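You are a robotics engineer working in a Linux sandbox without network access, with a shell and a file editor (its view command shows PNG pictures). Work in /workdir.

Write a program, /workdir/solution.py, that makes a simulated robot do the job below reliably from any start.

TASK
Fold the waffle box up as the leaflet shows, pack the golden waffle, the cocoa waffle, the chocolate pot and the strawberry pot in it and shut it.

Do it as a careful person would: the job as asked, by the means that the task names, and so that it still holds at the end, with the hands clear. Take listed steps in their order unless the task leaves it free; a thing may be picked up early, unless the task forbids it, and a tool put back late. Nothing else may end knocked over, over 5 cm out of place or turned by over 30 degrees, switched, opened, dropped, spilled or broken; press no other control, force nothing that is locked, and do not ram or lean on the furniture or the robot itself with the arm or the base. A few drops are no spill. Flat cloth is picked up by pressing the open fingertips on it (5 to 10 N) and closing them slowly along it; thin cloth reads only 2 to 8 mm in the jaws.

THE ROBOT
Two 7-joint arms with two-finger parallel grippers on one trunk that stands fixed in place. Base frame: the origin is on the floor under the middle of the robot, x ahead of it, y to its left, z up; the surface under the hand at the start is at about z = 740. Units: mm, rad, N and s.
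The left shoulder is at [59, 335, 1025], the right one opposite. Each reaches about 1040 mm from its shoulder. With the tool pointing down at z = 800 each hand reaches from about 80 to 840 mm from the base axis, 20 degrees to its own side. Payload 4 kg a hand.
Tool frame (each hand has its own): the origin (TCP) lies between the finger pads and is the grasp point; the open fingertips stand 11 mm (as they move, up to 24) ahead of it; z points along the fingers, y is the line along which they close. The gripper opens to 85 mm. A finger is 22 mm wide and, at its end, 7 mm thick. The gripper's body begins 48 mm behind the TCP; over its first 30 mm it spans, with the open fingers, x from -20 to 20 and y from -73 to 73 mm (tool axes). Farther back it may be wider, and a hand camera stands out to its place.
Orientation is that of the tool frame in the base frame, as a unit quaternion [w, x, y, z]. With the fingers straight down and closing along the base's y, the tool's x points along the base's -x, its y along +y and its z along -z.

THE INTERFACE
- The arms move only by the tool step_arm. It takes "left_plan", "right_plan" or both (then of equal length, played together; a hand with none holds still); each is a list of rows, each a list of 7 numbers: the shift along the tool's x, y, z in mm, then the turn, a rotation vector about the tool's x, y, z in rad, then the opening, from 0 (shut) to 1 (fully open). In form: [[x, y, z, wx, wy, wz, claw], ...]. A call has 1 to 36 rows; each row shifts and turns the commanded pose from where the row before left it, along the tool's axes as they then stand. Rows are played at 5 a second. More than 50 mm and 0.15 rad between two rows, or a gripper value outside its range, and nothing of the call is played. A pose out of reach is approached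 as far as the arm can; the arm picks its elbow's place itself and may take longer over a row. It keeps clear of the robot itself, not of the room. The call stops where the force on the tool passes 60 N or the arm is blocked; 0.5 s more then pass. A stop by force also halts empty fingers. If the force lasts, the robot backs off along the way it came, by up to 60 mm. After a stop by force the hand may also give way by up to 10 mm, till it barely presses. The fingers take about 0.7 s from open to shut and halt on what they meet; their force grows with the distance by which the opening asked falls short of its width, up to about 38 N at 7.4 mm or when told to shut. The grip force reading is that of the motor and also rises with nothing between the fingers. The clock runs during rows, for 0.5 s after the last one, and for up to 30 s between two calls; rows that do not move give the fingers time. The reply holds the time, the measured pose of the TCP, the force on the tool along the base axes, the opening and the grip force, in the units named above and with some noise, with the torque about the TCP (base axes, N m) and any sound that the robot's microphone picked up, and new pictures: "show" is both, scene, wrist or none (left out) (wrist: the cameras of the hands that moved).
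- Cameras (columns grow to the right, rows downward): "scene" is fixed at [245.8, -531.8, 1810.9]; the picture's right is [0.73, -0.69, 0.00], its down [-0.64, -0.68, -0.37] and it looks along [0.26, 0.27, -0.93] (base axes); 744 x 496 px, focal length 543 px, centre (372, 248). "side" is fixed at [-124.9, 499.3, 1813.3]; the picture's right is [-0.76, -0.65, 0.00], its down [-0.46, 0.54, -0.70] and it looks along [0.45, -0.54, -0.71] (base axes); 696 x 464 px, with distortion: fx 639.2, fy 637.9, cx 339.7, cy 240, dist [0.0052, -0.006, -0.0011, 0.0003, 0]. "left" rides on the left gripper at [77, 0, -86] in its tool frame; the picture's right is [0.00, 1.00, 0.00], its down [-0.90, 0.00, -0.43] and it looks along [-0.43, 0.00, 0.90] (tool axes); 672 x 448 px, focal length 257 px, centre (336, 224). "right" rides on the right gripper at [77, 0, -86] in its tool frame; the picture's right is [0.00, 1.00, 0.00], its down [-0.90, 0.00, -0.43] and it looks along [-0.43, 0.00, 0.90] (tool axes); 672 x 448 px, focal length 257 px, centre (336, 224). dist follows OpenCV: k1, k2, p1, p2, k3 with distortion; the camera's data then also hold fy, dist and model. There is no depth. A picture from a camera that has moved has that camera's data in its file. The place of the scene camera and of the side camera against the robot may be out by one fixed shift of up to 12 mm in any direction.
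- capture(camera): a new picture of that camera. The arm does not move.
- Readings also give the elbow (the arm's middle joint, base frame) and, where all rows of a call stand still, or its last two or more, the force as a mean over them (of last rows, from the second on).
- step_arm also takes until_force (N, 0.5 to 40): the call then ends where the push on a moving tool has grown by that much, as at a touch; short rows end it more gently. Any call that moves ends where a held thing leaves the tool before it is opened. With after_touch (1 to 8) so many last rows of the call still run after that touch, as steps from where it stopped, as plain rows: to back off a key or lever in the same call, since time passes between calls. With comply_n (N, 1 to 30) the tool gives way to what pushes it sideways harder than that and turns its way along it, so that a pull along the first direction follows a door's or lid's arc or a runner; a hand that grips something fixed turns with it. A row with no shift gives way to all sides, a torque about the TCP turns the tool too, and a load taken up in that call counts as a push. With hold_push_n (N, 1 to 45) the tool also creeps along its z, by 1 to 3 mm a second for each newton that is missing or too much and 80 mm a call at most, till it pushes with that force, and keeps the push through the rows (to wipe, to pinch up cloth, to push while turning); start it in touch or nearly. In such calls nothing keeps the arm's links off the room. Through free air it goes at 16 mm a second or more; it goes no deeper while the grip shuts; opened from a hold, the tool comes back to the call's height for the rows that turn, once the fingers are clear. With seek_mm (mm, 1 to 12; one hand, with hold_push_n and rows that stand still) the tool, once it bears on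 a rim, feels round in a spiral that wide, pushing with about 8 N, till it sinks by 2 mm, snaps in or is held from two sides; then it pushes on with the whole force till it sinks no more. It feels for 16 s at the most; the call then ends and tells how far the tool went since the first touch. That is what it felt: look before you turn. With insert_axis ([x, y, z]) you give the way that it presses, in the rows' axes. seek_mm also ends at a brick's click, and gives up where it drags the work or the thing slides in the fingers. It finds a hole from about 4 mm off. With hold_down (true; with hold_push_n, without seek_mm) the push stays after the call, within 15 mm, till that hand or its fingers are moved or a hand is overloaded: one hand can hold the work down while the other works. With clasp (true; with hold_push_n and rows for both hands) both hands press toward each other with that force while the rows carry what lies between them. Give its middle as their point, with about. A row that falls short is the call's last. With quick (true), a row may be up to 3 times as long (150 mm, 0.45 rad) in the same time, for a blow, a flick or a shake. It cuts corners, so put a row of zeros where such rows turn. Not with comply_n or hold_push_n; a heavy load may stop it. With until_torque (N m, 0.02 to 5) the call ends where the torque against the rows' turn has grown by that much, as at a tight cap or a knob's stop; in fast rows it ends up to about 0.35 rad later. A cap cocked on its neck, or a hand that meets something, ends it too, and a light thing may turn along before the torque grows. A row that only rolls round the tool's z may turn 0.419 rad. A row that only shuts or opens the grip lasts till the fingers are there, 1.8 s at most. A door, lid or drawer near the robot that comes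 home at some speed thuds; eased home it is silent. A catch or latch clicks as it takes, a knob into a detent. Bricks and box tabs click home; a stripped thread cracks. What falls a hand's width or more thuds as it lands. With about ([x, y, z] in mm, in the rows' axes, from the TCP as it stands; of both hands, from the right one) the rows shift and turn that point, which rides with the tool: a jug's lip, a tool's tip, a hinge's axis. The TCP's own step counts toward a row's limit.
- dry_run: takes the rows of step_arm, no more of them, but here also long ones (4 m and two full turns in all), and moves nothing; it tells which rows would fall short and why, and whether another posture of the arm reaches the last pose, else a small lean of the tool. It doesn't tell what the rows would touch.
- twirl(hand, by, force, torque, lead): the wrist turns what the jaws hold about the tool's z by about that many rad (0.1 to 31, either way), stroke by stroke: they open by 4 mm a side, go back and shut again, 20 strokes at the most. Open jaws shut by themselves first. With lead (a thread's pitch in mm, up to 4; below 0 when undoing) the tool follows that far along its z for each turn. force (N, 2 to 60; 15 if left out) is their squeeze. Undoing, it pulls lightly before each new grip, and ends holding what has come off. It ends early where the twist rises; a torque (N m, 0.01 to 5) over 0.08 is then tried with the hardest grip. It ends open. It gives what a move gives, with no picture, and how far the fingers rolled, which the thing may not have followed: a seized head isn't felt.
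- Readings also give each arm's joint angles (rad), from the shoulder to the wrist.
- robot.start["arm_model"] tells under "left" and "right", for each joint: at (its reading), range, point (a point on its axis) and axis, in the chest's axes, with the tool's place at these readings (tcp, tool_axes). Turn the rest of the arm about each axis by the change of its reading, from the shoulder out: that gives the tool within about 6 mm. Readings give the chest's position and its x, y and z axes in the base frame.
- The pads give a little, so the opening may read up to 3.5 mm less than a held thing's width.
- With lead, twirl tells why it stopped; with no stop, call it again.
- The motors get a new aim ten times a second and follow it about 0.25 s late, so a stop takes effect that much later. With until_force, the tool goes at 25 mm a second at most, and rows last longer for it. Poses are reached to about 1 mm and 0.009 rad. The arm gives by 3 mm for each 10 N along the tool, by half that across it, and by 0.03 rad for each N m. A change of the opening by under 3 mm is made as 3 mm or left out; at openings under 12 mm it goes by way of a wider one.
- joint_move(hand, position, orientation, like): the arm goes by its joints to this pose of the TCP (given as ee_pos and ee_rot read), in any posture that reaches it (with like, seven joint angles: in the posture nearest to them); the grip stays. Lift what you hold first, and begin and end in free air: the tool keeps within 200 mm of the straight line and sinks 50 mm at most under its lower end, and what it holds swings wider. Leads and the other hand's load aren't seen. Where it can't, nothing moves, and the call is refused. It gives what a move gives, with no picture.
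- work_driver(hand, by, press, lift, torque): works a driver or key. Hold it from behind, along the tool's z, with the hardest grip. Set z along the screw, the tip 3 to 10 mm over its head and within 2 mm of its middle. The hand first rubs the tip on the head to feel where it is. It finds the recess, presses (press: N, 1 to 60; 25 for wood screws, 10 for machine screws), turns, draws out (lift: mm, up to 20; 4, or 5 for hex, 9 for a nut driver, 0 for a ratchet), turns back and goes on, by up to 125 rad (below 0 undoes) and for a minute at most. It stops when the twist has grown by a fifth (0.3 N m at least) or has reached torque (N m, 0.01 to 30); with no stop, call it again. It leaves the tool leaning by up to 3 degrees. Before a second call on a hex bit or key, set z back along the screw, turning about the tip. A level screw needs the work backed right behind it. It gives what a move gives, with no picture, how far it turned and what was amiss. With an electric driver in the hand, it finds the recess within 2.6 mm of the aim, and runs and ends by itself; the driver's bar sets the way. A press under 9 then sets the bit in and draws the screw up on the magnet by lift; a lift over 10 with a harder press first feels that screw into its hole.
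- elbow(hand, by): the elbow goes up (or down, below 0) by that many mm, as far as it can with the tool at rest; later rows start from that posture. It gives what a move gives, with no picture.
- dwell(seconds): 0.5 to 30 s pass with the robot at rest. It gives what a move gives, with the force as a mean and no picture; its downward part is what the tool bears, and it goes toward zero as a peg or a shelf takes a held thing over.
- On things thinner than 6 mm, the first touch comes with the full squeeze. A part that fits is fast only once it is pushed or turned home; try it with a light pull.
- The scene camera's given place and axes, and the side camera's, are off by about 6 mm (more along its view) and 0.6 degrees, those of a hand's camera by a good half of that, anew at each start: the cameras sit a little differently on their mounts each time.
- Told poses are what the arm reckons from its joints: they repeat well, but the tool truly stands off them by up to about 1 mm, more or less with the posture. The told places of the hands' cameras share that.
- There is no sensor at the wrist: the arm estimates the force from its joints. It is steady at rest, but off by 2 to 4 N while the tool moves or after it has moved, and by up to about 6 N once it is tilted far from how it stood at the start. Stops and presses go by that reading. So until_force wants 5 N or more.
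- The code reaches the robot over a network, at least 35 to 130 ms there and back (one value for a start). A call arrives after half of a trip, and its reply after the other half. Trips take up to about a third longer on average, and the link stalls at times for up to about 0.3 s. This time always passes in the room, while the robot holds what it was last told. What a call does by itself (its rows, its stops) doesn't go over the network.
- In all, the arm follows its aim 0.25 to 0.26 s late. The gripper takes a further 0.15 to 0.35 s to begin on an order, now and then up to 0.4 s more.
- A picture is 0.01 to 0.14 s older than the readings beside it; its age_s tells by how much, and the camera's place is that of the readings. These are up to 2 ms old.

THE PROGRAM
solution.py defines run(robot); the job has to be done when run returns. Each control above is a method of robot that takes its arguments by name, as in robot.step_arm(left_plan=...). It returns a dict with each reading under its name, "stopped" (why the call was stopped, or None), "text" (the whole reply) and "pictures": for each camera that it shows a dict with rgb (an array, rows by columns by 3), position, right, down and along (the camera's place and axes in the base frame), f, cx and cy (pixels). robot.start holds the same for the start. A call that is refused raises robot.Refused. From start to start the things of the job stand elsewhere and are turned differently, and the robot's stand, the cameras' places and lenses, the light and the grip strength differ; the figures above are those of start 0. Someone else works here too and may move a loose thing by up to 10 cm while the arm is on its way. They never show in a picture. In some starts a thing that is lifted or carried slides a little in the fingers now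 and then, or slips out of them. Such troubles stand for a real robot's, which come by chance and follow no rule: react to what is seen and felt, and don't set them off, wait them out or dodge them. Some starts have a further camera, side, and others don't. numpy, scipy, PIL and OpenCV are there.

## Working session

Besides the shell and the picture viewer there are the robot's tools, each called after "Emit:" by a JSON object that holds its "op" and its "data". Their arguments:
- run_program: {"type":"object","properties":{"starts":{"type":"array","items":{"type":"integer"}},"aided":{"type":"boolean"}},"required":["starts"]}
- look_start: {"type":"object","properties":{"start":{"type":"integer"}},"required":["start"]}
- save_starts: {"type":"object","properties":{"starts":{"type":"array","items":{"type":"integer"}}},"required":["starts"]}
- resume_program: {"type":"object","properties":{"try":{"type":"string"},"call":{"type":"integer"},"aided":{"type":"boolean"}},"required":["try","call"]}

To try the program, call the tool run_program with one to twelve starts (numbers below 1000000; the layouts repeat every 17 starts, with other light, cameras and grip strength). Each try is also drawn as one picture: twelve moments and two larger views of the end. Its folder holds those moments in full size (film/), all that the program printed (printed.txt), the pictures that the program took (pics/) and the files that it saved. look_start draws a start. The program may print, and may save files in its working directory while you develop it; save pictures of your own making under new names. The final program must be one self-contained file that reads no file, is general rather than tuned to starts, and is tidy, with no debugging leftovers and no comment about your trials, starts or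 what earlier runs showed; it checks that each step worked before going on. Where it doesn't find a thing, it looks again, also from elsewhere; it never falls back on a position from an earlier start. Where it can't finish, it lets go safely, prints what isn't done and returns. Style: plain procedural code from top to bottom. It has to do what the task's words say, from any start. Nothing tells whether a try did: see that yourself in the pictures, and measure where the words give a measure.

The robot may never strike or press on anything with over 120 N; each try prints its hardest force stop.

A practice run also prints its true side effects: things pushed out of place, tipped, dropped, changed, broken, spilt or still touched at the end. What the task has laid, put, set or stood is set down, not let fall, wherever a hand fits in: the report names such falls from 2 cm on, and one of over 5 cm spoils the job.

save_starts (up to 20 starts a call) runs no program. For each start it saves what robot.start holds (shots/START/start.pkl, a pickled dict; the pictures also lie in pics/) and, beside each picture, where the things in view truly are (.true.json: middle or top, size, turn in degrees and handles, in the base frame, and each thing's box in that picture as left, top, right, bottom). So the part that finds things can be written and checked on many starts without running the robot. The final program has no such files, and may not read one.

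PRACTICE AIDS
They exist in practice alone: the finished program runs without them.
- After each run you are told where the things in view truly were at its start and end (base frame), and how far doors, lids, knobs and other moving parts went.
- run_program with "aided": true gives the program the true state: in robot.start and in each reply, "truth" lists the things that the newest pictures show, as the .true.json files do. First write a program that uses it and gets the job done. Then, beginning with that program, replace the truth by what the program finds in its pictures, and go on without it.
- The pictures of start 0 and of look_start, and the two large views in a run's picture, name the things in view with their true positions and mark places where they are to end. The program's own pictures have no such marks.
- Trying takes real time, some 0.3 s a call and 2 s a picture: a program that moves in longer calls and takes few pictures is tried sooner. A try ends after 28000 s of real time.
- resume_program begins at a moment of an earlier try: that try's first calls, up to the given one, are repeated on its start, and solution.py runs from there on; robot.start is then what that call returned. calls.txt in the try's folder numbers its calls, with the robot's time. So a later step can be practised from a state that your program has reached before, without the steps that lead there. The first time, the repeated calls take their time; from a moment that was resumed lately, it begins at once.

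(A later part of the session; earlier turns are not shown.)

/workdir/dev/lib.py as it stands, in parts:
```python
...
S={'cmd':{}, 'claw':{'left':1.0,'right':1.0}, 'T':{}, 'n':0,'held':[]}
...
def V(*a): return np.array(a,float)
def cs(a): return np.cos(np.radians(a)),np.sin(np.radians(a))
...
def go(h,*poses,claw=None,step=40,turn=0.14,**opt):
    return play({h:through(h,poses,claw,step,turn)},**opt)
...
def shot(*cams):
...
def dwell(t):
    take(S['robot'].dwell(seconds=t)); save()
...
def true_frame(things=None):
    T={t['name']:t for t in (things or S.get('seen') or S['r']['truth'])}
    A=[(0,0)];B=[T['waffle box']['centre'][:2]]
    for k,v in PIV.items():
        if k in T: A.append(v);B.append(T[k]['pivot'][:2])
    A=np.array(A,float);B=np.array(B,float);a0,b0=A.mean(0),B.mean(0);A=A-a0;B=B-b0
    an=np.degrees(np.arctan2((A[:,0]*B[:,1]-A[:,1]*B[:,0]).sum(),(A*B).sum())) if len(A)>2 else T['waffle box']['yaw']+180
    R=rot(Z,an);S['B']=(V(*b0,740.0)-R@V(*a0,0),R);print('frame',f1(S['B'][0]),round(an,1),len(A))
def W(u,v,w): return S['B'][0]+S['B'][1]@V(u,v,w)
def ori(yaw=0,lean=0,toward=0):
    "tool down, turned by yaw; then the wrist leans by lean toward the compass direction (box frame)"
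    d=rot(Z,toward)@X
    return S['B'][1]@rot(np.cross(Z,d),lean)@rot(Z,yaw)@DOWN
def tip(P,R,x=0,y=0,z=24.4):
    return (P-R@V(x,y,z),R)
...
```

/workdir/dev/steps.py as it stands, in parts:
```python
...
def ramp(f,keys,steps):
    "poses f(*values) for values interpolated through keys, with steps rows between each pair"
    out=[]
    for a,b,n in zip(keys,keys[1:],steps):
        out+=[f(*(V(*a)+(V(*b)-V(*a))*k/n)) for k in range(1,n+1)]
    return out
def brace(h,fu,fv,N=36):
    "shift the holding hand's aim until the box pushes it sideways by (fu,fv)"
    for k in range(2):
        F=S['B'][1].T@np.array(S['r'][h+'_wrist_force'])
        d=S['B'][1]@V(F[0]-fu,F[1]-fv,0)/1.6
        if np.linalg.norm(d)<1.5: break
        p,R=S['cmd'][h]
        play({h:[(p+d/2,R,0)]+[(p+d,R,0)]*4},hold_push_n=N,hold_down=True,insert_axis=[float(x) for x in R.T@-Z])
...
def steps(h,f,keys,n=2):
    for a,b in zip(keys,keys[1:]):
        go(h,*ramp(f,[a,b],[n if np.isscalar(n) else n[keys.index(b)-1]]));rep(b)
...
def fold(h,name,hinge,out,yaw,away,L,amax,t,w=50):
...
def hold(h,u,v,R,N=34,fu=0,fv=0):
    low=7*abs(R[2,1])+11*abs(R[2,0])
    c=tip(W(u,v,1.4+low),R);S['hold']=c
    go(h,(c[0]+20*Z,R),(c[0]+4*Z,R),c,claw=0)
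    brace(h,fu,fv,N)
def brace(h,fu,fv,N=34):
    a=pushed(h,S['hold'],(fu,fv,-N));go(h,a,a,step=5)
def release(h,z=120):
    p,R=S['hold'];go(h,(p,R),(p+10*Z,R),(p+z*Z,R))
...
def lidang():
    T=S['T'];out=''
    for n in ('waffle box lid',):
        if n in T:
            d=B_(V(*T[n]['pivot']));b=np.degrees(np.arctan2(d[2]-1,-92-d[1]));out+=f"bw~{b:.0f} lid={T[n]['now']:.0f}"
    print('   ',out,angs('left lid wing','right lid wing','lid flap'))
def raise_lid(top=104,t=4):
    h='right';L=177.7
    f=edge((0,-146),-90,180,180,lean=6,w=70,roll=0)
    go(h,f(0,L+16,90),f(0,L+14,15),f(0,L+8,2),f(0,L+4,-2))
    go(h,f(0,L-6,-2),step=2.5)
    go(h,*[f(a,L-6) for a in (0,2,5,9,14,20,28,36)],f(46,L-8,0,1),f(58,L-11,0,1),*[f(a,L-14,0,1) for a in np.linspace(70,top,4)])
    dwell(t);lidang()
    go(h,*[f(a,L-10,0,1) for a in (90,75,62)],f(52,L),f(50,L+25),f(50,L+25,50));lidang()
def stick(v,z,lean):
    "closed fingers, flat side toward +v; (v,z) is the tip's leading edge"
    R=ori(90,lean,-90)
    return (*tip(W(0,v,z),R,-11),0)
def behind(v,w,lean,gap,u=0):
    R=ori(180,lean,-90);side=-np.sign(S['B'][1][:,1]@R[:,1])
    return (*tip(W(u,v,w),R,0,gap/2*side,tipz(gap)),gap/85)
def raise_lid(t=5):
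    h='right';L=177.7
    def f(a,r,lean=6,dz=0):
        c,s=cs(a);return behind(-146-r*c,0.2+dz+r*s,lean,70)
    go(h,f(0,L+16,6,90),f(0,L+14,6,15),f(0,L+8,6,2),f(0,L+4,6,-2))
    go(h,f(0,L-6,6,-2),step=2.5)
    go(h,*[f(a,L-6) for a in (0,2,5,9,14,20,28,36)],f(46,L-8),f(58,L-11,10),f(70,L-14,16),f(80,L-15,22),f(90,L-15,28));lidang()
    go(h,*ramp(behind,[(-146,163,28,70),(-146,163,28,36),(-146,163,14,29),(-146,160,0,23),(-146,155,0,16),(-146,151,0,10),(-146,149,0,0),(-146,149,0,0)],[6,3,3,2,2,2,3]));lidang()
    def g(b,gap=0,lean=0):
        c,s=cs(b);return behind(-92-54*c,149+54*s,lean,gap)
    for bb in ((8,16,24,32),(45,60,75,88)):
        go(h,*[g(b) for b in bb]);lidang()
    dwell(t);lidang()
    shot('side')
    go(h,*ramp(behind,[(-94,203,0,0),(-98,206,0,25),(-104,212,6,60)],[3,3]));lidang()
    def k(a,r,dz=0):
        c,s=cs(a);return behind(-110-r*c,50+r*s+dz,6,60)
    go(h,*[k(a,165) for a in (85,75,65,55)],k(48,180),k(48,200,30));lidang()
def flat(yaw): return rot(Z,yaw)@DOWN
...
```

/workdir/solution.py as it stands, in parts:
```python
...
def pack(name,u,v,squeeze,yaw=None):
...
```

View /workdir/v/a.png

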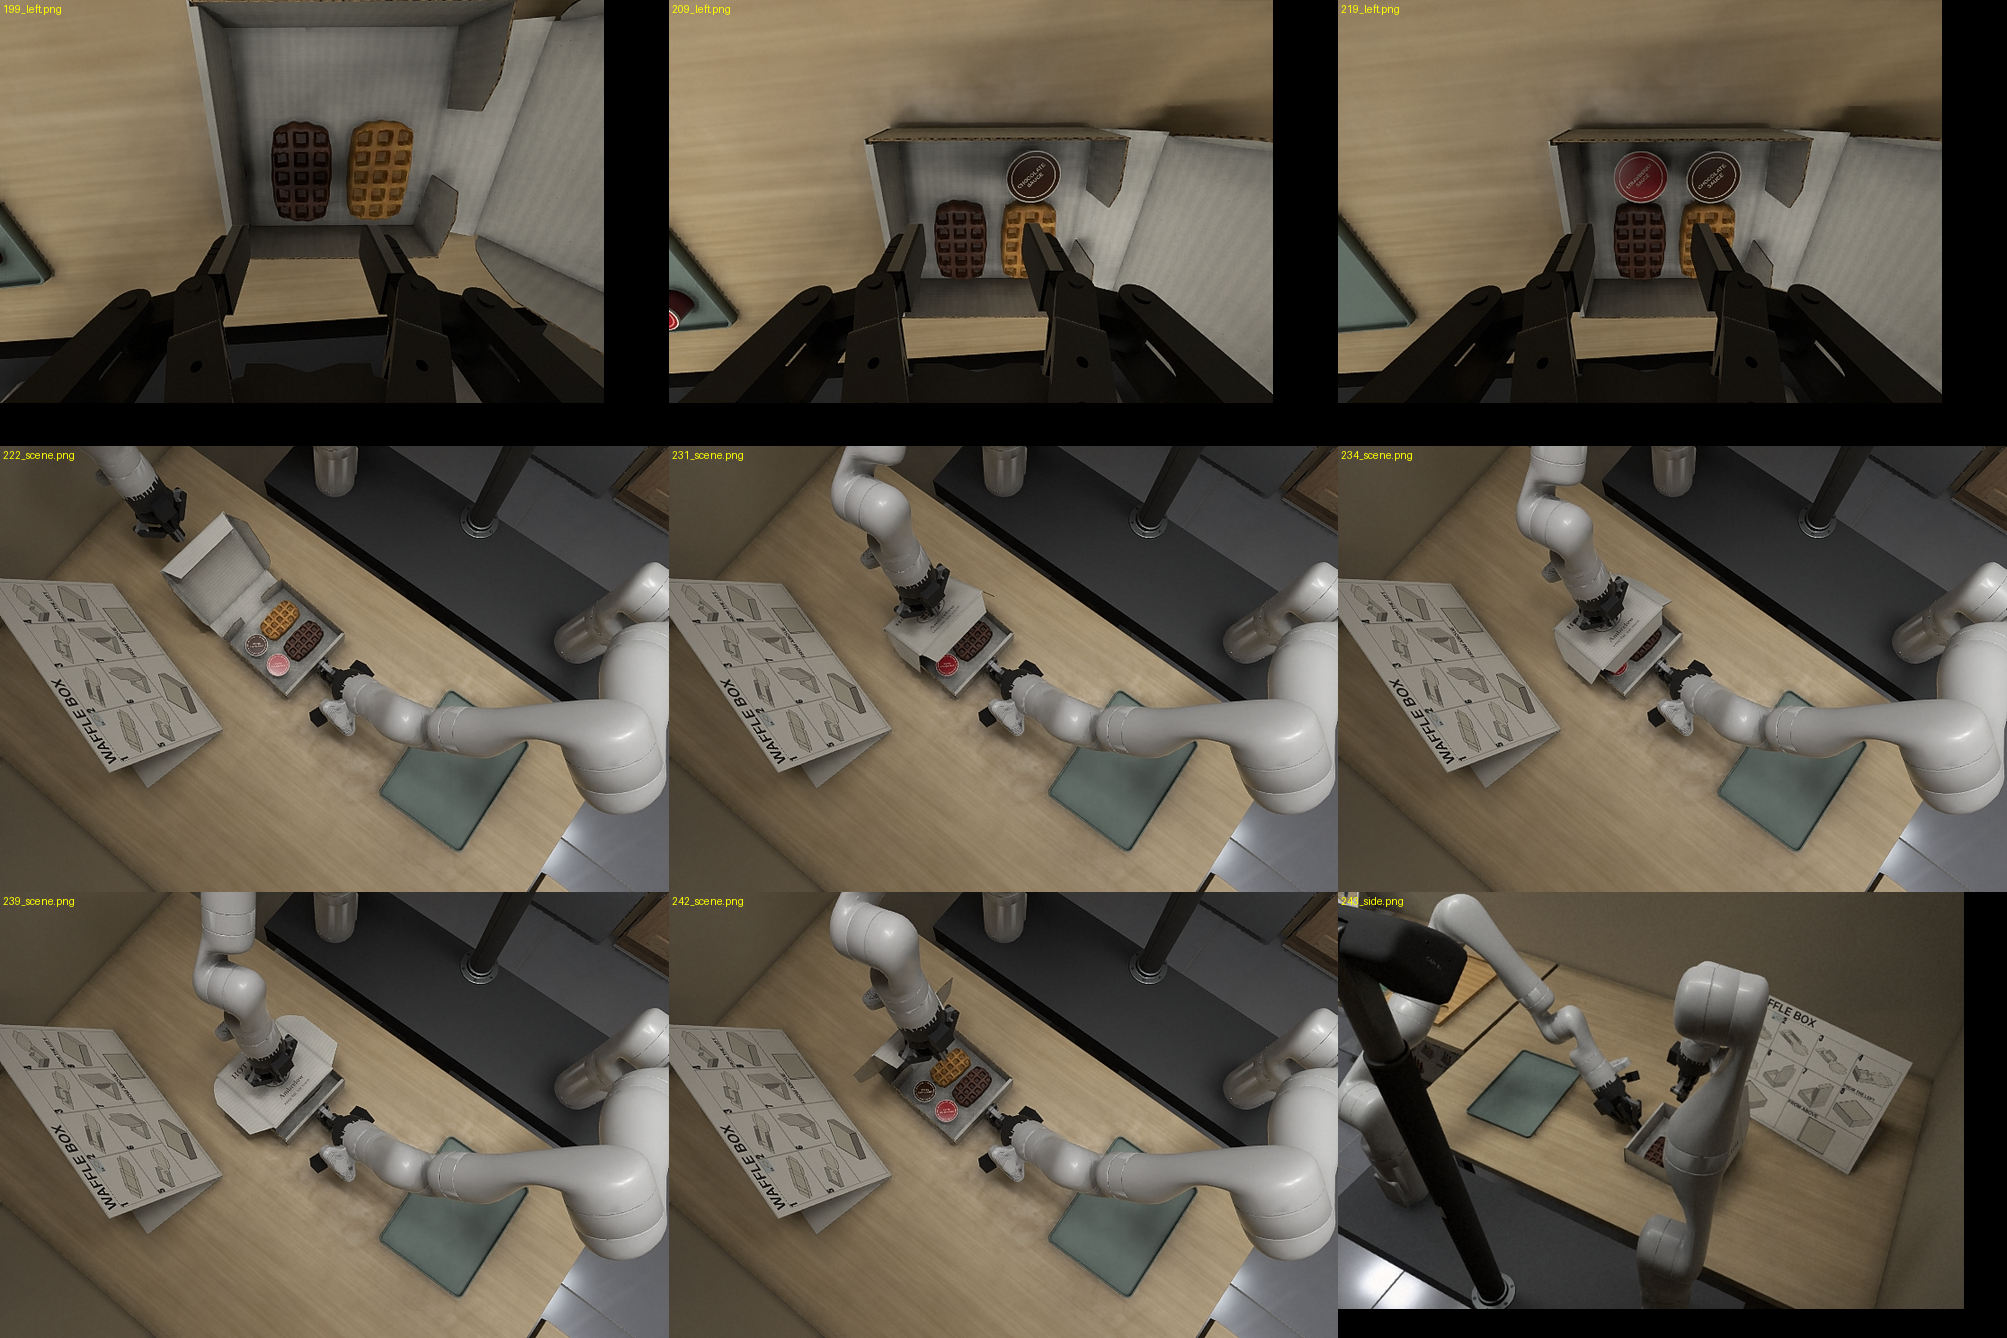

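```bash
cd /workdir
sed -n '/^def main/,$p' runs/042_start12/solution.py
```

```text
def main():
    S['quiet']=1;S['q']=1;h='left'
    go(h,sand(0,90,80,42,40),tip(W(0,90,150),ori(180,30,90)))
    unhold('right')
    go('right',tip(W(0,-330,200),ori(180)))
    shot('scene','right');true_frame()
    S['quiet']=0
    Rh=ori(180,38,90)
    go(h,tip(W(0,-120,150),Rh),tip(W(0,-200,70),Rh),claw=0)
    hold(h,0,-200,Rh,34,0,-4);S['q']=0
    fold('right','lid flap',(0,-323),-90,180,180,46,172,6,w=40)
    brace(h,4,0)
    fold('right','left lid wing',(85.3,-255),0,90,-90,45.7,135,3)
    brace(h,-4,0)
    fold('right','right lid wing',(-85.3,-255),180,90,-90,45.7,135,3)
    go('right',tip(W(0,-330,170),ori(180)))
    release(h)
    Rh=ori(180,30,90)
    go(h,tip(W(0,30,120),Rh))
    shot('scene','right');true_frame()
    hold(h,0,20,Rh,25)
    shot('side','scene','right')
```

```bash
cd /workdir; python3 - <<'E'
s=open('dev/steps.py').read()
s=s.replace("c,s=cs(b);return behind(-92-54*c,149+54*s,lean,gap)","c,s=cs(b);lean=7*b/90;lc,ls=cs(lean);return behind(-92-54*c-149*ls,149*lc+54*s+b/90,lean,gap)")
s=s.replace("[(-94,203,0,0),(-98,206,0,25),(-104,212,6,60)]","[(-112,203,7,0),(-114,206,7,25),(-116,212,6,60)]")
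open('dev/steps.py','w').write(s)
E
cat >> dev/steps.py <<'E'
def pack_all():
    h='left'
    go('right',(W(0,-300,330),ori(180)))
    go(h,(W(0,40,200),ori(180)),(V(370,270,960),flat(180)),claw=1);shot(h)
    pack('golden waffle',-26.5,-34,4.5)
    pack('cocoa waffle',-26.5,30,4.5)
    pack('chocolate pot',49.5,-34,4,135)
    pack('strawberry pot',49.5,30,4,135)
E
cat > dev/e1.py <<'E'
def main():
    S['quiet']=1;h='left'
    fold('right','left lid wing',(85.3,-255),0,90,-90,45.7,160,6)
    brace(h,-4,0)
    fold('right','right lid wing',(-85.3,-255),180,90,-90,45.7,160,6)
    go('right',tip(W(0,-330,170),ori(180)))
    release(h)
    Rh=ori(180,6,90)
    go(h,tip(W(0,35,120),Rh))
    shot('scene','right');true_frame()
    hold(h,0,35,Rh,22)
    shot('scene')
    raise_lid()
    release('left',100)
    pack_all()
    S['quiet']=0
    R=ori(180,40,90)
    go(h,tip(W(0,150,120),R),tip(W(0,115,30),R),tip(W(0,99,15),R),claw=0)
    h='right'
    go(h,stick(-290,240,10),stick(-270,110,15));shot('scene')
    for v,z in ((-220,110),(-180,115),(-140,120),(-110,124)):
        go(h,stick(v,z,12),step=15);lidang()
    for a in (90,75,60,48,38,28,18,10,4,0):
        c,s=cs(a);go(h,stick(-92+70*c,55+70*s+4*c,10),step=10);lidang()
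        if a in (48,28): shot('scene')
    shot('scene')
    dwell(5)
    go(h,stick(-22,200,10),step=15);lidang()
    shot('scene','side');lidang()
E
./mk dev/lib.py dev/steps.py dev/e1.py -r 042 100
```

```text
runs/042_start12 state at 100
```

Emit:
{"op": "resume_program", "data": {"try": "042_start12", "call": 100, "aided": true}}

```text
start 12: the program ran to its end; ended at 381 s after 95 calls; force stops 0; side effects: none; picture: runs/049_start12/film.png
truly, at the start (base frame, mm): waffle box middle [427.0, -95.0, 741.0], turned 173.0 degrees; golden waffle middle [527.0, 274.0, 754.0], turned -84.0 degrees; waffle box inside top [427.0, -96.0, 742.0], turned 173.0 degrees; cocoa waffle middle [439.0, 272.0, 754.0], turned -93.0 degrees; chocolate pot middle [353.0, 312.0, 755.0], turned -89.0 degrees; strawberry pot middle [355.0, 228.0, 755.0], turned -89.0 degrees; waffle box right front ear middle [328.0, 38.0, 741.0], turned to -0.0 degrees (shut 90.0, open 0.0); waffle box front wall middle [442.0, 23.0, 741.0], turned to -0.0 degrees (shut 90.0, open 0.0); waffle box wall top middle [446.0, 53.0, 741.0], turned to -0.0 degrees (shut 90.0, open 0.0); waffle box inner wall middle [450.0, 81.0, 741.0], turned to -0.0 degrees (shut 90.0, open 0.0); waffle box right side middle [312.0, -80.0, 741.0], turned to -0.0 degrees (shut 90.0, open 0.0); order tray middle [442.0, 272.0, 746.0], turned -89.0 degrees; waffle box left front ear middle [557.0, 8.0, 741.0], turned to -0.0 degrees (shut 90.0, open 0.0); waffle box left side middle [542.0, -110.0, 741.0], turned to -0.0 degrees (shut 90.0, open 0.0); waffle box right back ear middle [298.0, -198.0, 741.0], turned to 0.0 degrees (shut 90.0, open 0.0); waffle box back wall middle [412.0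, -213.0, 741.0], turned to -0.0 degrees (shut 90.0, open 0.0)
truly, at the end (base frame, mm): waffle box middle [441.0, -176.0, 741.0], turned 175.0 degrees; golden waffle middle [421.0, -181.0, 752.0], turned -28.0 degrees; waffle box inside top [441.0, -178.0, 742.0], turned 175.0 degrees; cocoa waffle middle [425.0, -123.0, 752.0], turned -15.0 degrees; chocolate pot middle [501.0, -187.0, 753.0], turned -41.0 degrees; strawberry pot middle [496.0, -139.0, 753.0], turned -42.0 degrees; waffle box front wall middle [448.0, -84.0, 768.0], turned to 89.5 degrees (shut 90.0, open 0.0); waffle box inner wall middle [448.0, -90.0, 769.0], turned to 93.3 degrees (shut 90.0, open 0.0); waffle box wall top middle [448.0, -87.0, 795.0], turned to 85.9 degrees (shut 90.0, open 0.0); waffle box lid flap middle [435.0, -252.0, 937.0], turned to 103.1 degrees (shut 90.0, open 0.0); waffle box right front ear middle [389.0, -82.0, 768.0], turned to 89.6 degrees (shut 90.0, open 0.0); waffle box lid middle [432.0, -292.0, 860.0], turned to 65.2 degrees (shut 90.0, open 0.0); waffle box left lid wing middle [516.0, -277.0, 859.0], turned to 94.8 degrees (shut 90.0, open 0.0); waffle box left side middle [529.0, -184.0, 768.0], turned to 90.2 degrees (shut 90.0, open 0.0); waffle box right lid wing middle [350.0, -263.0, 859.0], turned to 94.7 degrees (shut 90.0, open 0.0); waffle box right side middle [352.0, -169.0, 768.0], turned to 88.9 degrees (shut 90.0, open 0.0)
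truly, parts that move: waffle box right front ear turns from 90 (shut) to 0 (open) degrees: -0 at the start, -0 to 89.6 on the way, 89.6 at the end; waffle box front wall turns from 90 (shut) to 0 (open) degrees: -0 at the start, -0 to 90.5 on the way, 89.5 at the end; waffle box wall top turns from 90 (shut) to 0 (open) degrees: -0 at the start, -0 to 87.5 on the way, 85.9 at the end; waffle box inner wall turns from 90 (shut) to 0 (open) degrees: -0 at the start, -0 to 93.3 on the way, 93.3 at the end; waffle box right side turns from 90 (shut) to 0 (open) degrees: -0 at the start, -0 to 89.2 on the way, 88.9 at the end; waffle box left front ear turns from 90 (shut) to 0 (open) degrees: -0 at the start, -0 to 89.6 on the way, 89.6 at the end; waffle box left side turns from 90 (shut) to 0 (open) degrees: -0 at the start, -0 to 90.2 on the way, 90.2 at the end; waffle box right back ear turns from 90 (shut) to 0 (open) degrees: 0 at the start, 0 to 172 on the way, 172 at the end
```

```bash
cd /workdir; ./lg; ./last 6 0.9
```

```text
runs/049_start12
max 160.9
rest 94.9
max 160.5
rest 94.7
#116 shot box [442.0, -177.0, 741.0] 175.0 tilt 0 fw=90 iw=92 lbe=84 lfe=90 llw=95 ls=89 lf=102 rbe=83 rfe=90 rlw=95 rs=89 wt=87 
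frame 441.7,-176.9,740.0 -4.5 4
#119 shot box [442.0, -177.0, 741.0] 175.0 tilt 0 bw=0 fw=90 iw=92 lbe=84 llw=95 ls=89 lf=102 rbe=83 rs=89 wt=87 
    bw~10 lid=79 left lid wing=95 right lid wing=95 lid flap=103
    bw~-0 lid=89 left lid wing=95 right lid wing=95 lid flap=172
    bw~28 lid=59 left lid wing=95 right lid wing=95 lid flap=172
    bw~71 lid=17 left lid wing=95 right lid wing=95 lid flap=172
    bw~71 lid=17 left lid wing=95 right lid wing=95 lid flap=172
#127 shot box [442.0, -177.0, 741.0] 175.0 tilt 0 bw=71 fw=90 iw=93 llw=95 ls=89 l=17 lf=172 rlw=95 rs=89 wt=86 
    bw~45 lid=50 left lid wing=95 right lid wing=95 lid flap=104
    bw~28 lid=35 left lid wing=95 right lid wing=95 lid flap=103
#133 shot box [441.0, -176.0, 741.0] 175.0 tilt 0 bw=28 lbe=84 llw=95 l=35 lf=103 rbe=84 rlw=95 wt=86 
   w 48.7 f 1.1 [-0.8, -1.2, 2.0]
   w 48.7 f 2.2 [-1.3, -0.3, 4.2]
#143 shot box [441.0, -176.0, 741.0] 175.0 tilt 0 bw=28 fw=90 iw=93 lbe=84 lfe=90 ls=89 lf=103 rbe=84 rs=89 wt=86 
golden waffle -25.1,-34.2,12.0 -4.0 0
   w 50.8 f 1.0 [-0.1, 0.4, 1.1]
   w 50.8 f 1.7 [-2.4, 0.5, 3.1]
#153 shot box [441.0, -176.0, 741.0] 175.0 tilt 0 bw=28 fw=90 iw=93 lbe=84 lfe=90 ls=89 lf=103 rbe=84 rs=89 wt=86 
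cocoa waffle -26.1,30.0,12.0 -4.0 0
   w 47.7 f 20.4 [-1.6, 0.0, 1.4]
   w 47.7 f 21.1 [-1.1, 0.5, 4.8]
#162 shot box [441.0, -176.0, 741.0] 175.0 tilt 0 bw=28 fw=90 iw=93 lbe=84 llw=95 ls=89 lf=103 rbe=84 rs=89 wt=86 
chocolate pot 50.1,-33.2,13.0 -48.0 0
   w 47.7 f 20.1 [-1.9, -1.9, 2.4]
   w 47.7 f 20.4 [-2.3, -0.4, 2.8]
#171 shot box [441.0, -176.0, 741.0] 175.0 tilt 0 bw=28 fw=90 iw=93 lbe=84 llw=95 ls=89 lf=103 rbe=84 rs=89 wt=86 
strawberry pot 51.2,29.1,13.0 -48.0 0
#172 t=354 L p=1.0,114.2,33.3 err=1.0,-0.5,-0.4 e=0.1 F=-2.7,-2.9,1.4 w=0.0
#173 t=358 R p=0.2,-288.2,131.2 err=0.2,-1.2,0.5 e=0.1 F=-0.1,0.5,1.1 w=0.0
#174 shot box [441.0, -176.0, 741.0] 175.0 tilt 0 bw=28 fw=90 iw=93 llw=95 ls=89 l=35 lf=103 rlw=95 rs=89 wt=86 
#175 t=360 R p=0.1,-236.4,132.2 err=0.1,-0.6,0.6 e=0.1 F=-0.4,0.3,0.3 w=0.0
    bw~28 lid=35 left lid wing=95 right lid wing=95 lid flap=103
#176 t=361 R p=-0.1,-195.7,137.8 err=-0.1,0.1,1.2 e=0.2 F=-0.8,-0.6,1.0 w=0.0
    bw~29 lid=45 left lid wing=95 right lid wing=95 lid flap=103
#177 t=362 R p=0.2,-156.3,142.2 err=0.2,-0.5,0.6 e=0.1 F=-0.3,-0.3,1.2 w=0.0
    bw~35 lid=52 left lid wing=95 right lid wing=95 lid flap=103
#178 t=363 R p=-0.5,-125.9,146.3 err=-0.5,-0.1,0.7 e=0.3 F=-0.0,0.1,1.0 w=0.0
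    bw~48 lid=56 left lid wing=95 right lid wing=95 lid flap=103
#179 t=364 R p=0.3,-107.0,148.2 err=0.3,0.1,1.1 e=0.4 F=0.2,-0.4,0.7 w=0.0
    bw~53 lid=59 left lid wing=95 right lid wing=95 lid flap=103
#180 t=365 R p=0.3,-91.1,147.9 err=0.3,-2.2,2.1 e=0.4 F=0.4,-4.7,3.0 w=0.0
    bw~62 lid=58 left lid wing=95 right lid wing=95 lid flap=103
#181 t=366 R p=2.5,-81.8,147.7 err=2.5,-9.8,8.0 e=1.2 F=0.1,-17.5,14.7 w=0.0
    bw~70 lid=58 left lid wing=95 right lid wing=95 lid flap=103
#182 t=367 R p=4.5,-74.7,147.2 err=4.5,-14.5,15.4 e=1.6 F=-1.9,-28.1,31.7 w=0.0
    bw~75 lid=58 left lid wing=95 right lid wing=95 lid flap=103
#183 shot box [446.0, -165.0, 741.0] 176.0 tilt 0 bw=63 fw=90 iw=93 lbe=128 llw=95 l=58 lf=103 rbe=128 rlw=95 wt=86 
#184 t=368 R p=0.3,-52.0,125.3 err=0.3,-0.1,1.9 e=0.3 F=0.2,-0.2,0.6 w=0.0
    bw~71 lid=75 left lid wing=111 right lid wing=110 lid flap=103
#185 t=369 R p=0.3,-45.7,114.7 err=0.3,-0.4,1.2 e=0.2 F=-0.0,0.1,1.7 w=0.0
    bw~71 lid=83 left lid wing=110 right lid wing=109 lid flap=103
#186 shot box [441.0, -176.0, 741.0] 175.0 tilt 0 bw=70 fw=90 iw=93 lbe=166 llw=110 l=83 lf=103 rbe=167 rlw=109 wt=86 
#187 t=370 R p=0.3,-41.0,104.2 err=0.3,-0.5,1.6 e=0.2 F=-0.4,-0.1,2.9 w=0.0
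    bw~71 lid=90 left lid wing=106 right lid wing=106 lid flap=103
#188 t=371 R p=0.2,-38.8,95.3 err=0.2,-0.6,2.1 e=0.2 F=0.3,-0.4,4.4 w=0.0
    bw~71 lid=96 left lid wing=113 right lid wing=113 lid flap=103
#189 t=372 R p=0.2,-37.8,89.0 err=0.2,-0.5,3.0 e=0.3 F=-0.8,-0.7,6.0 w=0.0
    bw~70 lid=101 left lid wing=123 right lid wing=115 lid flap=103
#190 t=373 R p=0.1,-37.6,86.6 err=0.1,-0.5,5.5 e=0.3 F=-1.6,0.7,10.7 w=0.0
    bw~70 lid=103 left lid wing=130 right lid wing=118 lid flap=103
#191 shot box [441.0, -176.0, 741.0] 175.0 tilt 0 bw=70 fw=90 iw=93 lbe=172 llw=130 l=103 lf=103 rbe=172 rlw=118 wt=86 
#193 t=381 R p=0.1,-38.4,223.5 err=0.1,-1.3,1.4 e=0.3 F=-0.0,1.4,0.2 w=0.0
    bw~38 lid=65 left lid wing=95 right lid wing=95 lid flap=103
#195 shot box [441.0, -176.0, 741.0] 175.0 tilt 0 fw=90 iw=93 lbe=103 llw=95 ls=90 l=65 lf=103 rlw=95 rs=89 wt=86 
    bw~38 lid=65 left lid wing=95 right lid wing=95 lid flap=103
```

View /workdir/v/a.png

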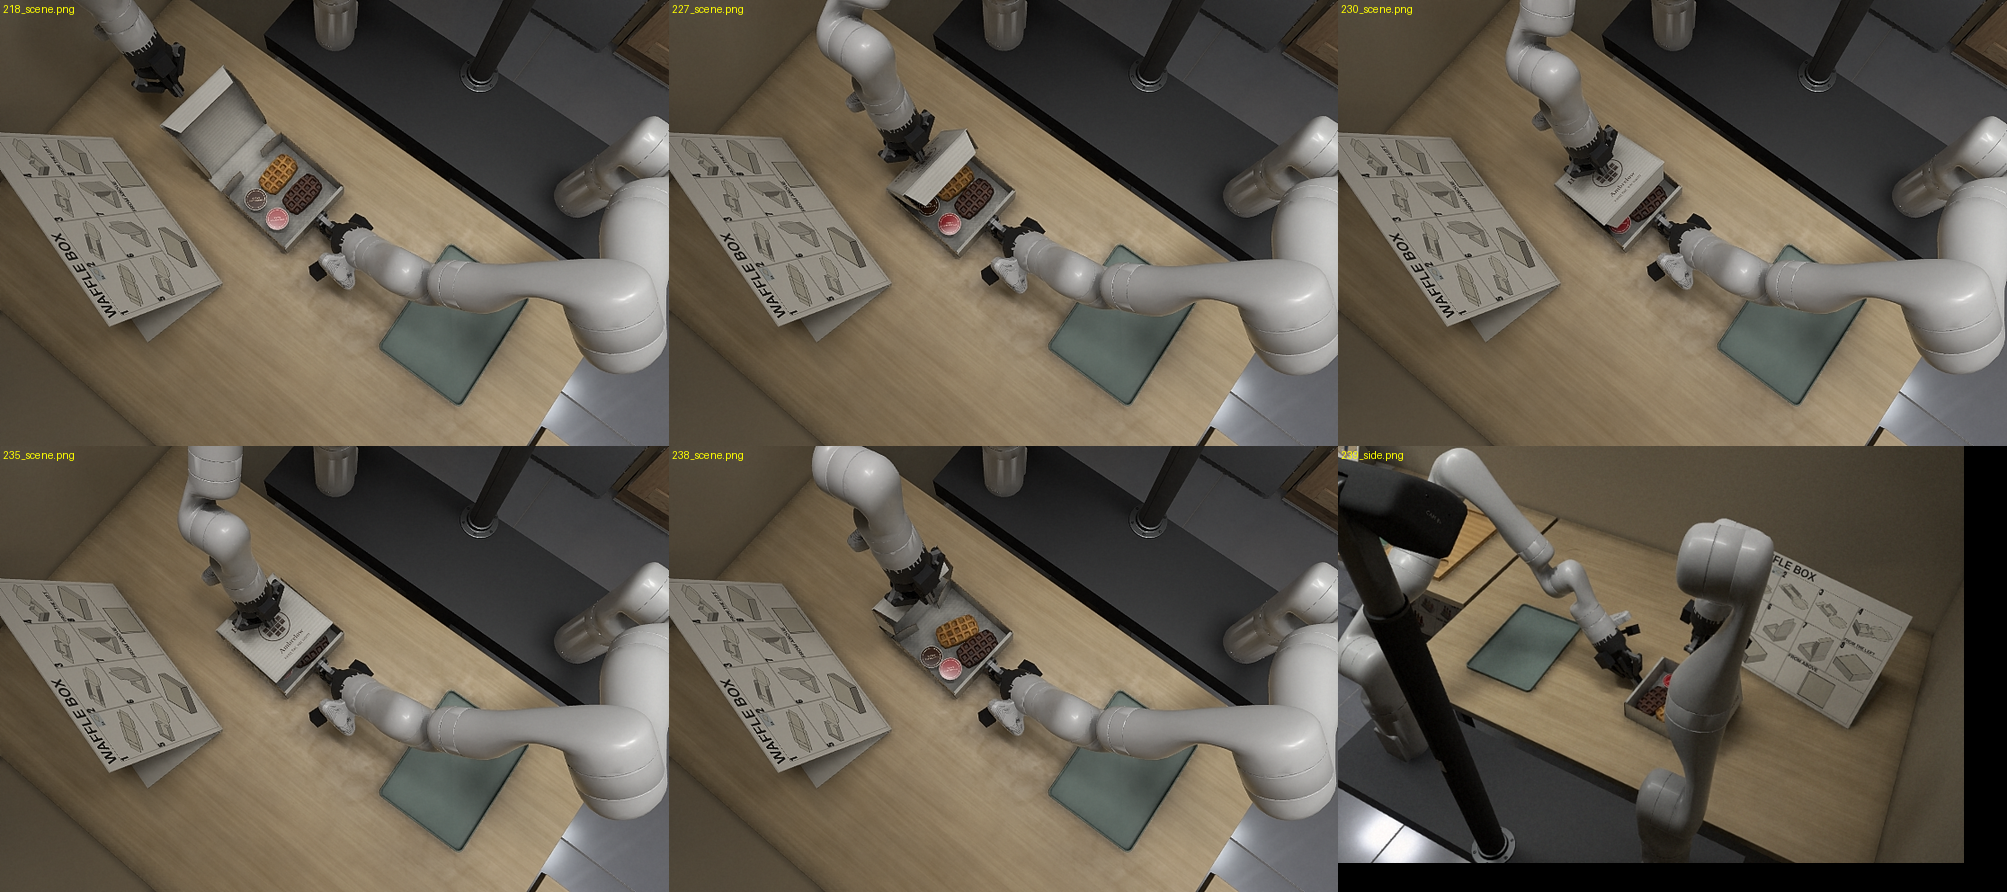

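```bash
cd /workdir
cat > dev/e1.py <<'E'
def main():
    S['quiet']=0;h='right'
    go(h,behind(-300,150,30,0),behind(-250,50,50,0));shot('scene');lidang()
    for v,z in ((-190,35),(-150,32),(-125,36),(-108,42),(-98,44),(-93,44)):
        go(h,behind(v,z,55,10),step=15);lidang()
    shot('side')
    go(h,*ramp(behind,[(-93,44,55,10),(-93,44,55,70)],[6]));lidang()
    for l in (45,35,25,18,12,9):
        go(h,behind(-93,44,l,70),turn=0.06);lidang()
    shot('scene','side')
    dwell(8)
    go(h,behind(-96,47,9,70),behind(-105,60,9,70),step=5);lidang()
    go(h,behind(-150,200,9,70),step=15);lidang()
    shot('scene','side');lidang()
E
./mk dev/lib.py dev/steps.py dev/e1.py -r 049 172
```

```text
runs/049_start12 state at 172
```

Emit:
{"op": "resume_program", "data": {"try": "049_start12", "call": 172, "aided": true}}

```text
start 12: the program ran to its end; ended at 356 s after 2 calls; force stops 0; side effects: none; picture: runs/050_start12/film.png
truly, at the start (base frame, mm): waffle box middle [427.0, -95.0, 741.0], turned 173.0 degrees; golden waffle middle [527.0, 274.0, 754.0], turned -84.0 degrees; waffle box inside top [427.0, -96.0, 742.0], turned 173.0 degrees; cocoa waffle middle [439.0, 272.0, 754.0], turned -93.0 degrees; chocolate pot middle [353.0, 312.0, 755.0], turned -89.0 degrees; strawberry pot middle [355.0, 228.0, 755.0], turned -89.0 degrees; waffle box right front ear middle [328.0, 38.0, 741.0], turned to -0.0 degrees (shut 90.0, open 0.0); waffle box front wall middle [442.0, 23.0, 741.0], turned to -0.0 degrees (shut 90.0, open 0.0); waffle box wall top middle [446.0, 53.0, 741.0], turned to -0.0 degrees (shut 90.0, open 0.0); waffle box inner wall middle [450.0, 81.0, 741.0], turned to -0.0 degrees (shut 90.0, open 0.0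); waffle box right side middle [312.0, -80.0, 741.0], turned to -0.0 degrees (shut 90.0, open 0.0); order tray middle [442.0, 272.0, 746.0], turned -89.0 degrees; waffle box left front ear middle [557.0, 8.0, 741.0], turned to -0.0 degrees (shut 90.0, open 0.0); waffle box left side middle [542.0, -110.0, 741.0], turned to -0.0 degrees (shut 90.0, open 0.0); waffle box right back ear middle [298.0, -198.0, 741.0], turned to 0.0 degrees (shut 90.0, open 0.0); waffle box back wall middle [412.0, -213.0, 741.0], turned to -0.0 degrees (shut 90.0, open 0.0)
truly, at the end (base frame, mm): waffle box middle [441.0, -176.0, 741.0], turned 175.0 degrees; golden waffle middle [414.0, -215.0, 752.0], turned -1.0 degrees; waffle box inside top [441.0, -178.0, 742.0], turned 175.0 degrees; cocoa waffle middle [418.0, -145.0, 752.0], turned -4.0 degrees; chocolate pot middle [489.0, -215.0, 753.0], turned -48.0 degrees; strawberry pot middle [495.0, -152.0, 753.0], turned -48.0 degrees; waffle box front wall middle [449.0, -84.0, 768.0], turned to 89.5 degrees (shut 90.0, open 0.0); waffle box inner wall middle [449.0, -90.0, 769.0], turned to 93.0 degrees (shut 90.0, open 0.0); waffle box wall top middle [449.0, -87.0, 795.0], turned to 86.2 degrees (shut 90.0, open 0.0); waffle box lid flap middle [425.0, -372.0, 930.0], turned to 103.2 degrees (shut 90.0, open 0.0); waffle box lid middle [426.0, -355.0, 846.0], turned to 35.2 degrees (shut 90.0, open 0.0); waffle box left lid wing middle [511.0, -345.0, 859.0], turned to 94.8 degrees (shut 90.0, open 0.0); waffle box left side middle [530.0, -184.0, 768.0], turned to 89.0 degrees (shut 90.0, open 0.0); waffle box right side middle [353.0, -169.0, 768.0], turned to 89.0 degrees (shut 90.0, open 0.0); waffle box right lid wing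 middle [345.0, -331.0, 859.0], turned to 94.6 degrees (shut 90.0, open 0.0); waffle box back wall middle [432.0, -292.0, 754.0], turned to 28.2 degrees (shut 90.0, open 0.0)
truly, parts that move: waffle box right front ear turns from 90 (shut) to 0 (open) degrees: -0 at the start, -0 to -0 on the way, -0 at the end; waffle box front wall turns from 90 (shut) to 0 (open) degrees: -0 at the start, -0 to 89.5 on the way, 89.5 at the end; waffle box wall top turns from 90 (shut) to 0 (open) degrees: -0 at the start, -0 to 87.3 on the way, 86.2 at the end; waffle box inner wall turns from 90 (shut) to 0 (open) degrees: -0 at the start, -0 to 93 on the way, 93 at the end; waffle box right side turns from 90 (shut) to 0 (open) degrees: -0 at the start, -0 to 89.2 on the way, 89 at the end; waffle box left front ear turns from 90 (shut) to 0 (open) degrees: -0 at the start, -0 to -0 on the way, -0 at the end; waffle box left side turns from 90 (shut) to 0 (open) degrees: -0 at the start, -0 to 89.2 on the way, 89 at the end; waffle box right back ear turns from 90 (shut) to 0 (open) degrees: 0 at the start, 0 to 86.6 on the way, 84.3 at the end
```

```bash
cd /workdir; ./lg; ./last 6 0.9
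```

```text
runs/050_start12
#173 t=356 R p=1.6,-274.4,146.9 err=1.6,-5.7,81.2 e=14.2 F=1.0,-0.1,0.8 w=0.0 STOP stopped in row 7 (right hand): the arm was blocked (forearm on something outside); the com the right forearm leant on something, up to 70 N hardest press of base, trunk or arm so far: 34 N
ABORT
#174 shot box [441.0, -176.0, 741.0] 175.0 tilt 0 bw=28 fw=90 iw=93 llw=95 ls=89 l=35 lf=103 rlw=95 rs=89 wt=86 
```

View /workdir/v/a.png

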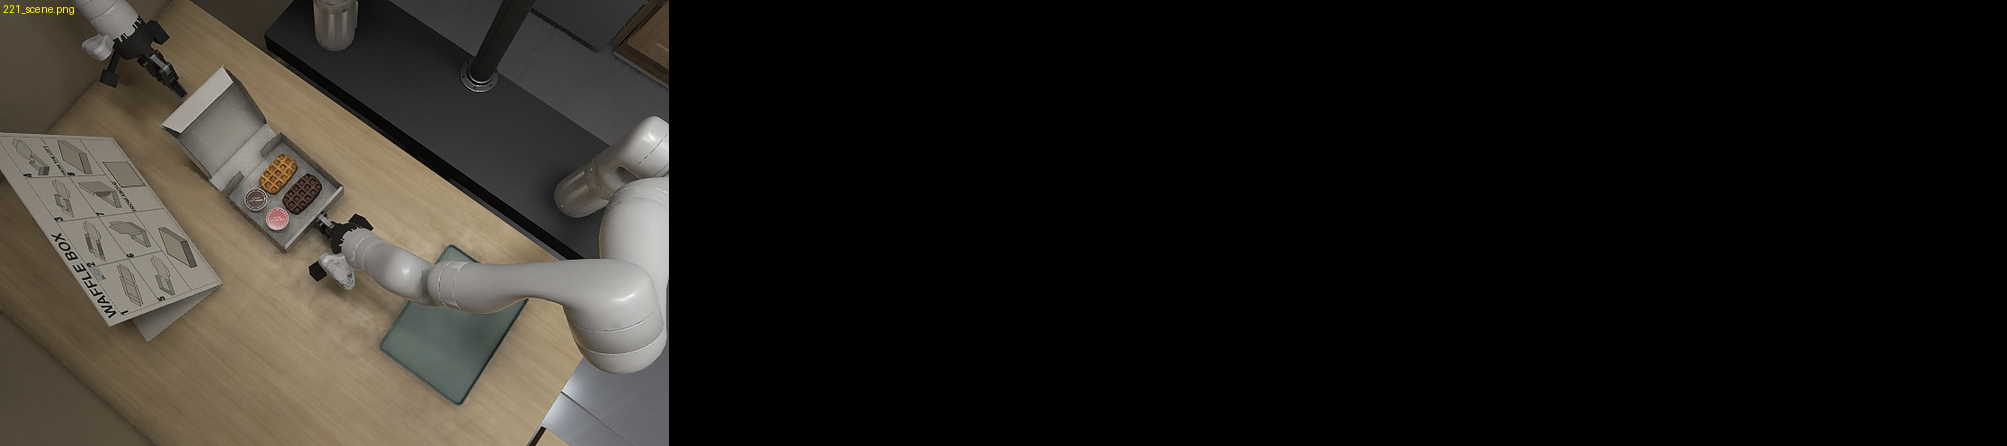

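```bash
cd /workdir
python3 - <<'E'
s=open('dev/e1.py').read()
s=s.replace("behind(-300,150,30,0),behind(-250,50,50,0)","behind(-310,200,5,0),behind(-275,90,20,0),behind(-240,45,30,0)")
s=s.replace("for v,z in ((-190,35),(-150,32),(-125,36),(-108,42),(-98,44),(-93,44)):","for v,z,l in ((-190,35,40),(-150,32,48),(-125,36,52),(-108,42,55),(-98,44,55),(-93,44,55)):").replace("behind(v,z,55,10)","behind(v,z,l,10)")
open('dev/e1.py','w').write(s)
E
./mk dev/lib.py dev/steps.py dev/e1.py -r 049 172
```

```text
runs/049_start12 state at 172
```

Emit:
{"op": "resume_program", "data": {"try": "049_start12", "call": 172, "aided": true}}

```text
start 12: the program ran to its end; ended at 361 s after 6 calls; force stops 0; side effects: waffle box lid is still touched; picture: runs/051_start12/film.png
truly, at the start (base frame, mm): waffle box middle [427.0, -95.0, 741.0], turned 173.0 degrees; golden waffle middle [527.0, 274.0, 754.0], turned -84.0 degrees; waffle box inside top [427.0, -96.0, 742.0], turned 173.0 degrees; cocoa waffle middle [439.0, 272.0, 754.0], turned -93.0 degrees; chocolate pot middle [353.0, 312.0, 755.0], turned -89.0 degrees; strawberry pot middle [355.0, 228.0, 755.0], turned -89.0 degrees; waffle box right front ear middle [328.0, 38.0, 741.0], turned to -0.0 degrees (shut 90.0, open 0.0); waffle box front wall middle [442.0, 23.0, 741.0], turned to -0.0 degrees (shut 90.0, open 0.0); waffle box wall top middle [446.0, 53.0, 741.0], turned to -0.0 degrees (shut 90.0, open 0.0); waffle box inner wall middle [450.0, 81.0, 741.0], turned to -0.0 degrees (shut 90.0, open 0.0); waffle box right side middle [312.0, -80.0, 741.0], turned to -0.0 degrees (shut 90.0, open 0.0); order tray middle [442.0, 272.0, 746.0], turned -89.0 degrees; waffle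 box left front ear middle [557.0, 8.0, 741.0], turned to -0.0 degrees (shut 90.0, open 0.0); waffle box left side middle [542.0, -110.0, 741.0], turned to -0.0 degrees (shut 90.0, open 0.0); waffle box right back ear middle [298.0, -198.0, 741.0], turned to 0.0 degrees (shut 90.0, open 0.0); waffle box back wall middle [412.0, -213.0, 741.0], turned to -0.0 degrees (shut 90.0, open 0.0)
truly, at the end (base frame, mm): waffle box middle [442.0, -176.0, 741.0], turned 175.0 degrees; golden waffle middle [415.0, -214.0, 752.0], turned -1.0 degrees; waffle box inside top [442.0, -177.0, 742.0], turned 175.0 degrees; cocoa waffle middle [418.0, -145.0, 752.0], turned -4.0 degrees; chocolate pot middle [490.0, -214.0, 753.0], turned -48.0 degrees; strawberry pot middle [495.0, -151.0, 753.0], turned -48.0 degrees; waffle box front wall middle [449.0, -84.0, 768.0], turned to 89.5 degrees (shut 90.0, open 0.0); waffle box inner wall middle [449.0, -89.0, 769.0], turned to 93.0 degrees (shut 90.0, open 0.0); waffle box wall top middle [449.0, -86.0, 795.0], turned to 86.2 degrees (shut 90.0, open 0.0); waffle box back wall middle [433.0, -288.0, 758.0], turned to 39.7 degrees (shut 90.0, open 0.0); waffle box lid middle [431.0, -317.0, 864.0], turned to 44.8 degrees (shut 90.0, open 0.0); waffle box left back ear middle [495.0, -272.0, 768.0], turned to 86.0 degrees (shut 90.0, open 0.0); waffle box right back ear middle [375.0, -262.0, 768.0], turned to 86.0 degrees (shut 90.0, open 0.0); waffle box left lid wing middle [515.0, -303.0, 870.0], turned to 94.8 degrees (shut 90.0, open 0.0); waffle box right lid wing middle [349.0, -290.0, 870.0], turned to 94.6 degrees (shut 90.0, open 0.0); waffle box left side middle [531.0, -183.0, 768.0], turned to 89.0 degrees (shut 90.0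, open 0.0)
truly, parts that move: waffle box right front ear turns from 90 (shut) to 0 (open) degrees: -0 at the start, -0 to 89.6 on the way, 89.6 at the end; waffle box front wall turns from 90 (shut) to 0 (open) degrees: -0 at the start, -0 to 89.5 on the way, 89.5 at the end; waffle box wall top turns from 90 (shut) to 0 (open) degrees: -0 at the start, -0 to 86.2 on the way, 86.2 at the end; waffle box inner wall turns from 90 (shut) to 0 (open) degrees: -0 at the start, -0 to 93 on the way, 93 at the end; waffle box right side turns from 90 (shut) to 0 (open) degrees: -0 at the start, -0 to 89 on the way, 89 at the end; waffle box left front ear turns from 90 (shut) to 0 (open) degrees: -0 at the start, -0 to 89.6 on the way, 89.6 at the end; waffle box left side turns from 90 (shut) to 0 (open) degrees: -0 at the start, -0 to 89 on the way, 89 at the end; waffle box right back ear turns from 90 (shut) to 0 (open) degrees: 0 at the start, 0 to 86 on the way, 86 at the end
```

```bash
cd /workdir; ./lg; ./last 6 0.9
```

```text
runs/051_start12
#173 t=356 R p=0.1,-252.7,65.9 err=0.1,-0.4,-0.2 e=0.2 F=0.3,0.5,1.7 w=0.0
#174 shot box [441.0, -176.0, 741.0] 175.0 tilt 0 fw=90 iw=93 lfe=90 llw=95 ls=89 l=35 lf=103 rfe=90 rlw=95 wt=86 
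    bw~28 lid=35 left lid wing=95 right lid wing=95 lid flap=103
#175 t=358 R p=-0.2,-201.5,57.0 err=-0.2,0.5,-0.1 e=0.2 F=-0.0,0.2,1.1 w=10.1
    bw~29 lid=37 left lid wing=95 right lid wing=95 lid flap=103
#176 t=359 R p=2.4,-165.3,57.2 err=2.4,-0.3,5.0 e=1.3 F=0.6,-0.4,1.9 w=10.1 the right upper arm leant on something, up to 40 N hardest press of base, trunk or arm so far: 40 N
    bw~35 lid=44 left lid wing=95 right lid wing=95 lid flap=103
#177 t=361 R p=3.7,-159.9,59.7 err=3.7,-18.5,4.6 e=4.4 F=0.4,-0.4,2.2 w=10.1 STOP stopped in row 2 (right hand): the arm was blocked (upper arm on something outside); the c the right upper arm leant on something, up to 96 N hardest press of base, trunk or arm so far: 93 N
ABORT
#178 shot box [442.0, -176.0, 741.0] 175.0 tilt 0 bw=40 fw=90 iw=93 lbe=86 lfe=90 llw=95 l=45 rbe=86 rfe=90 wt=86 
```

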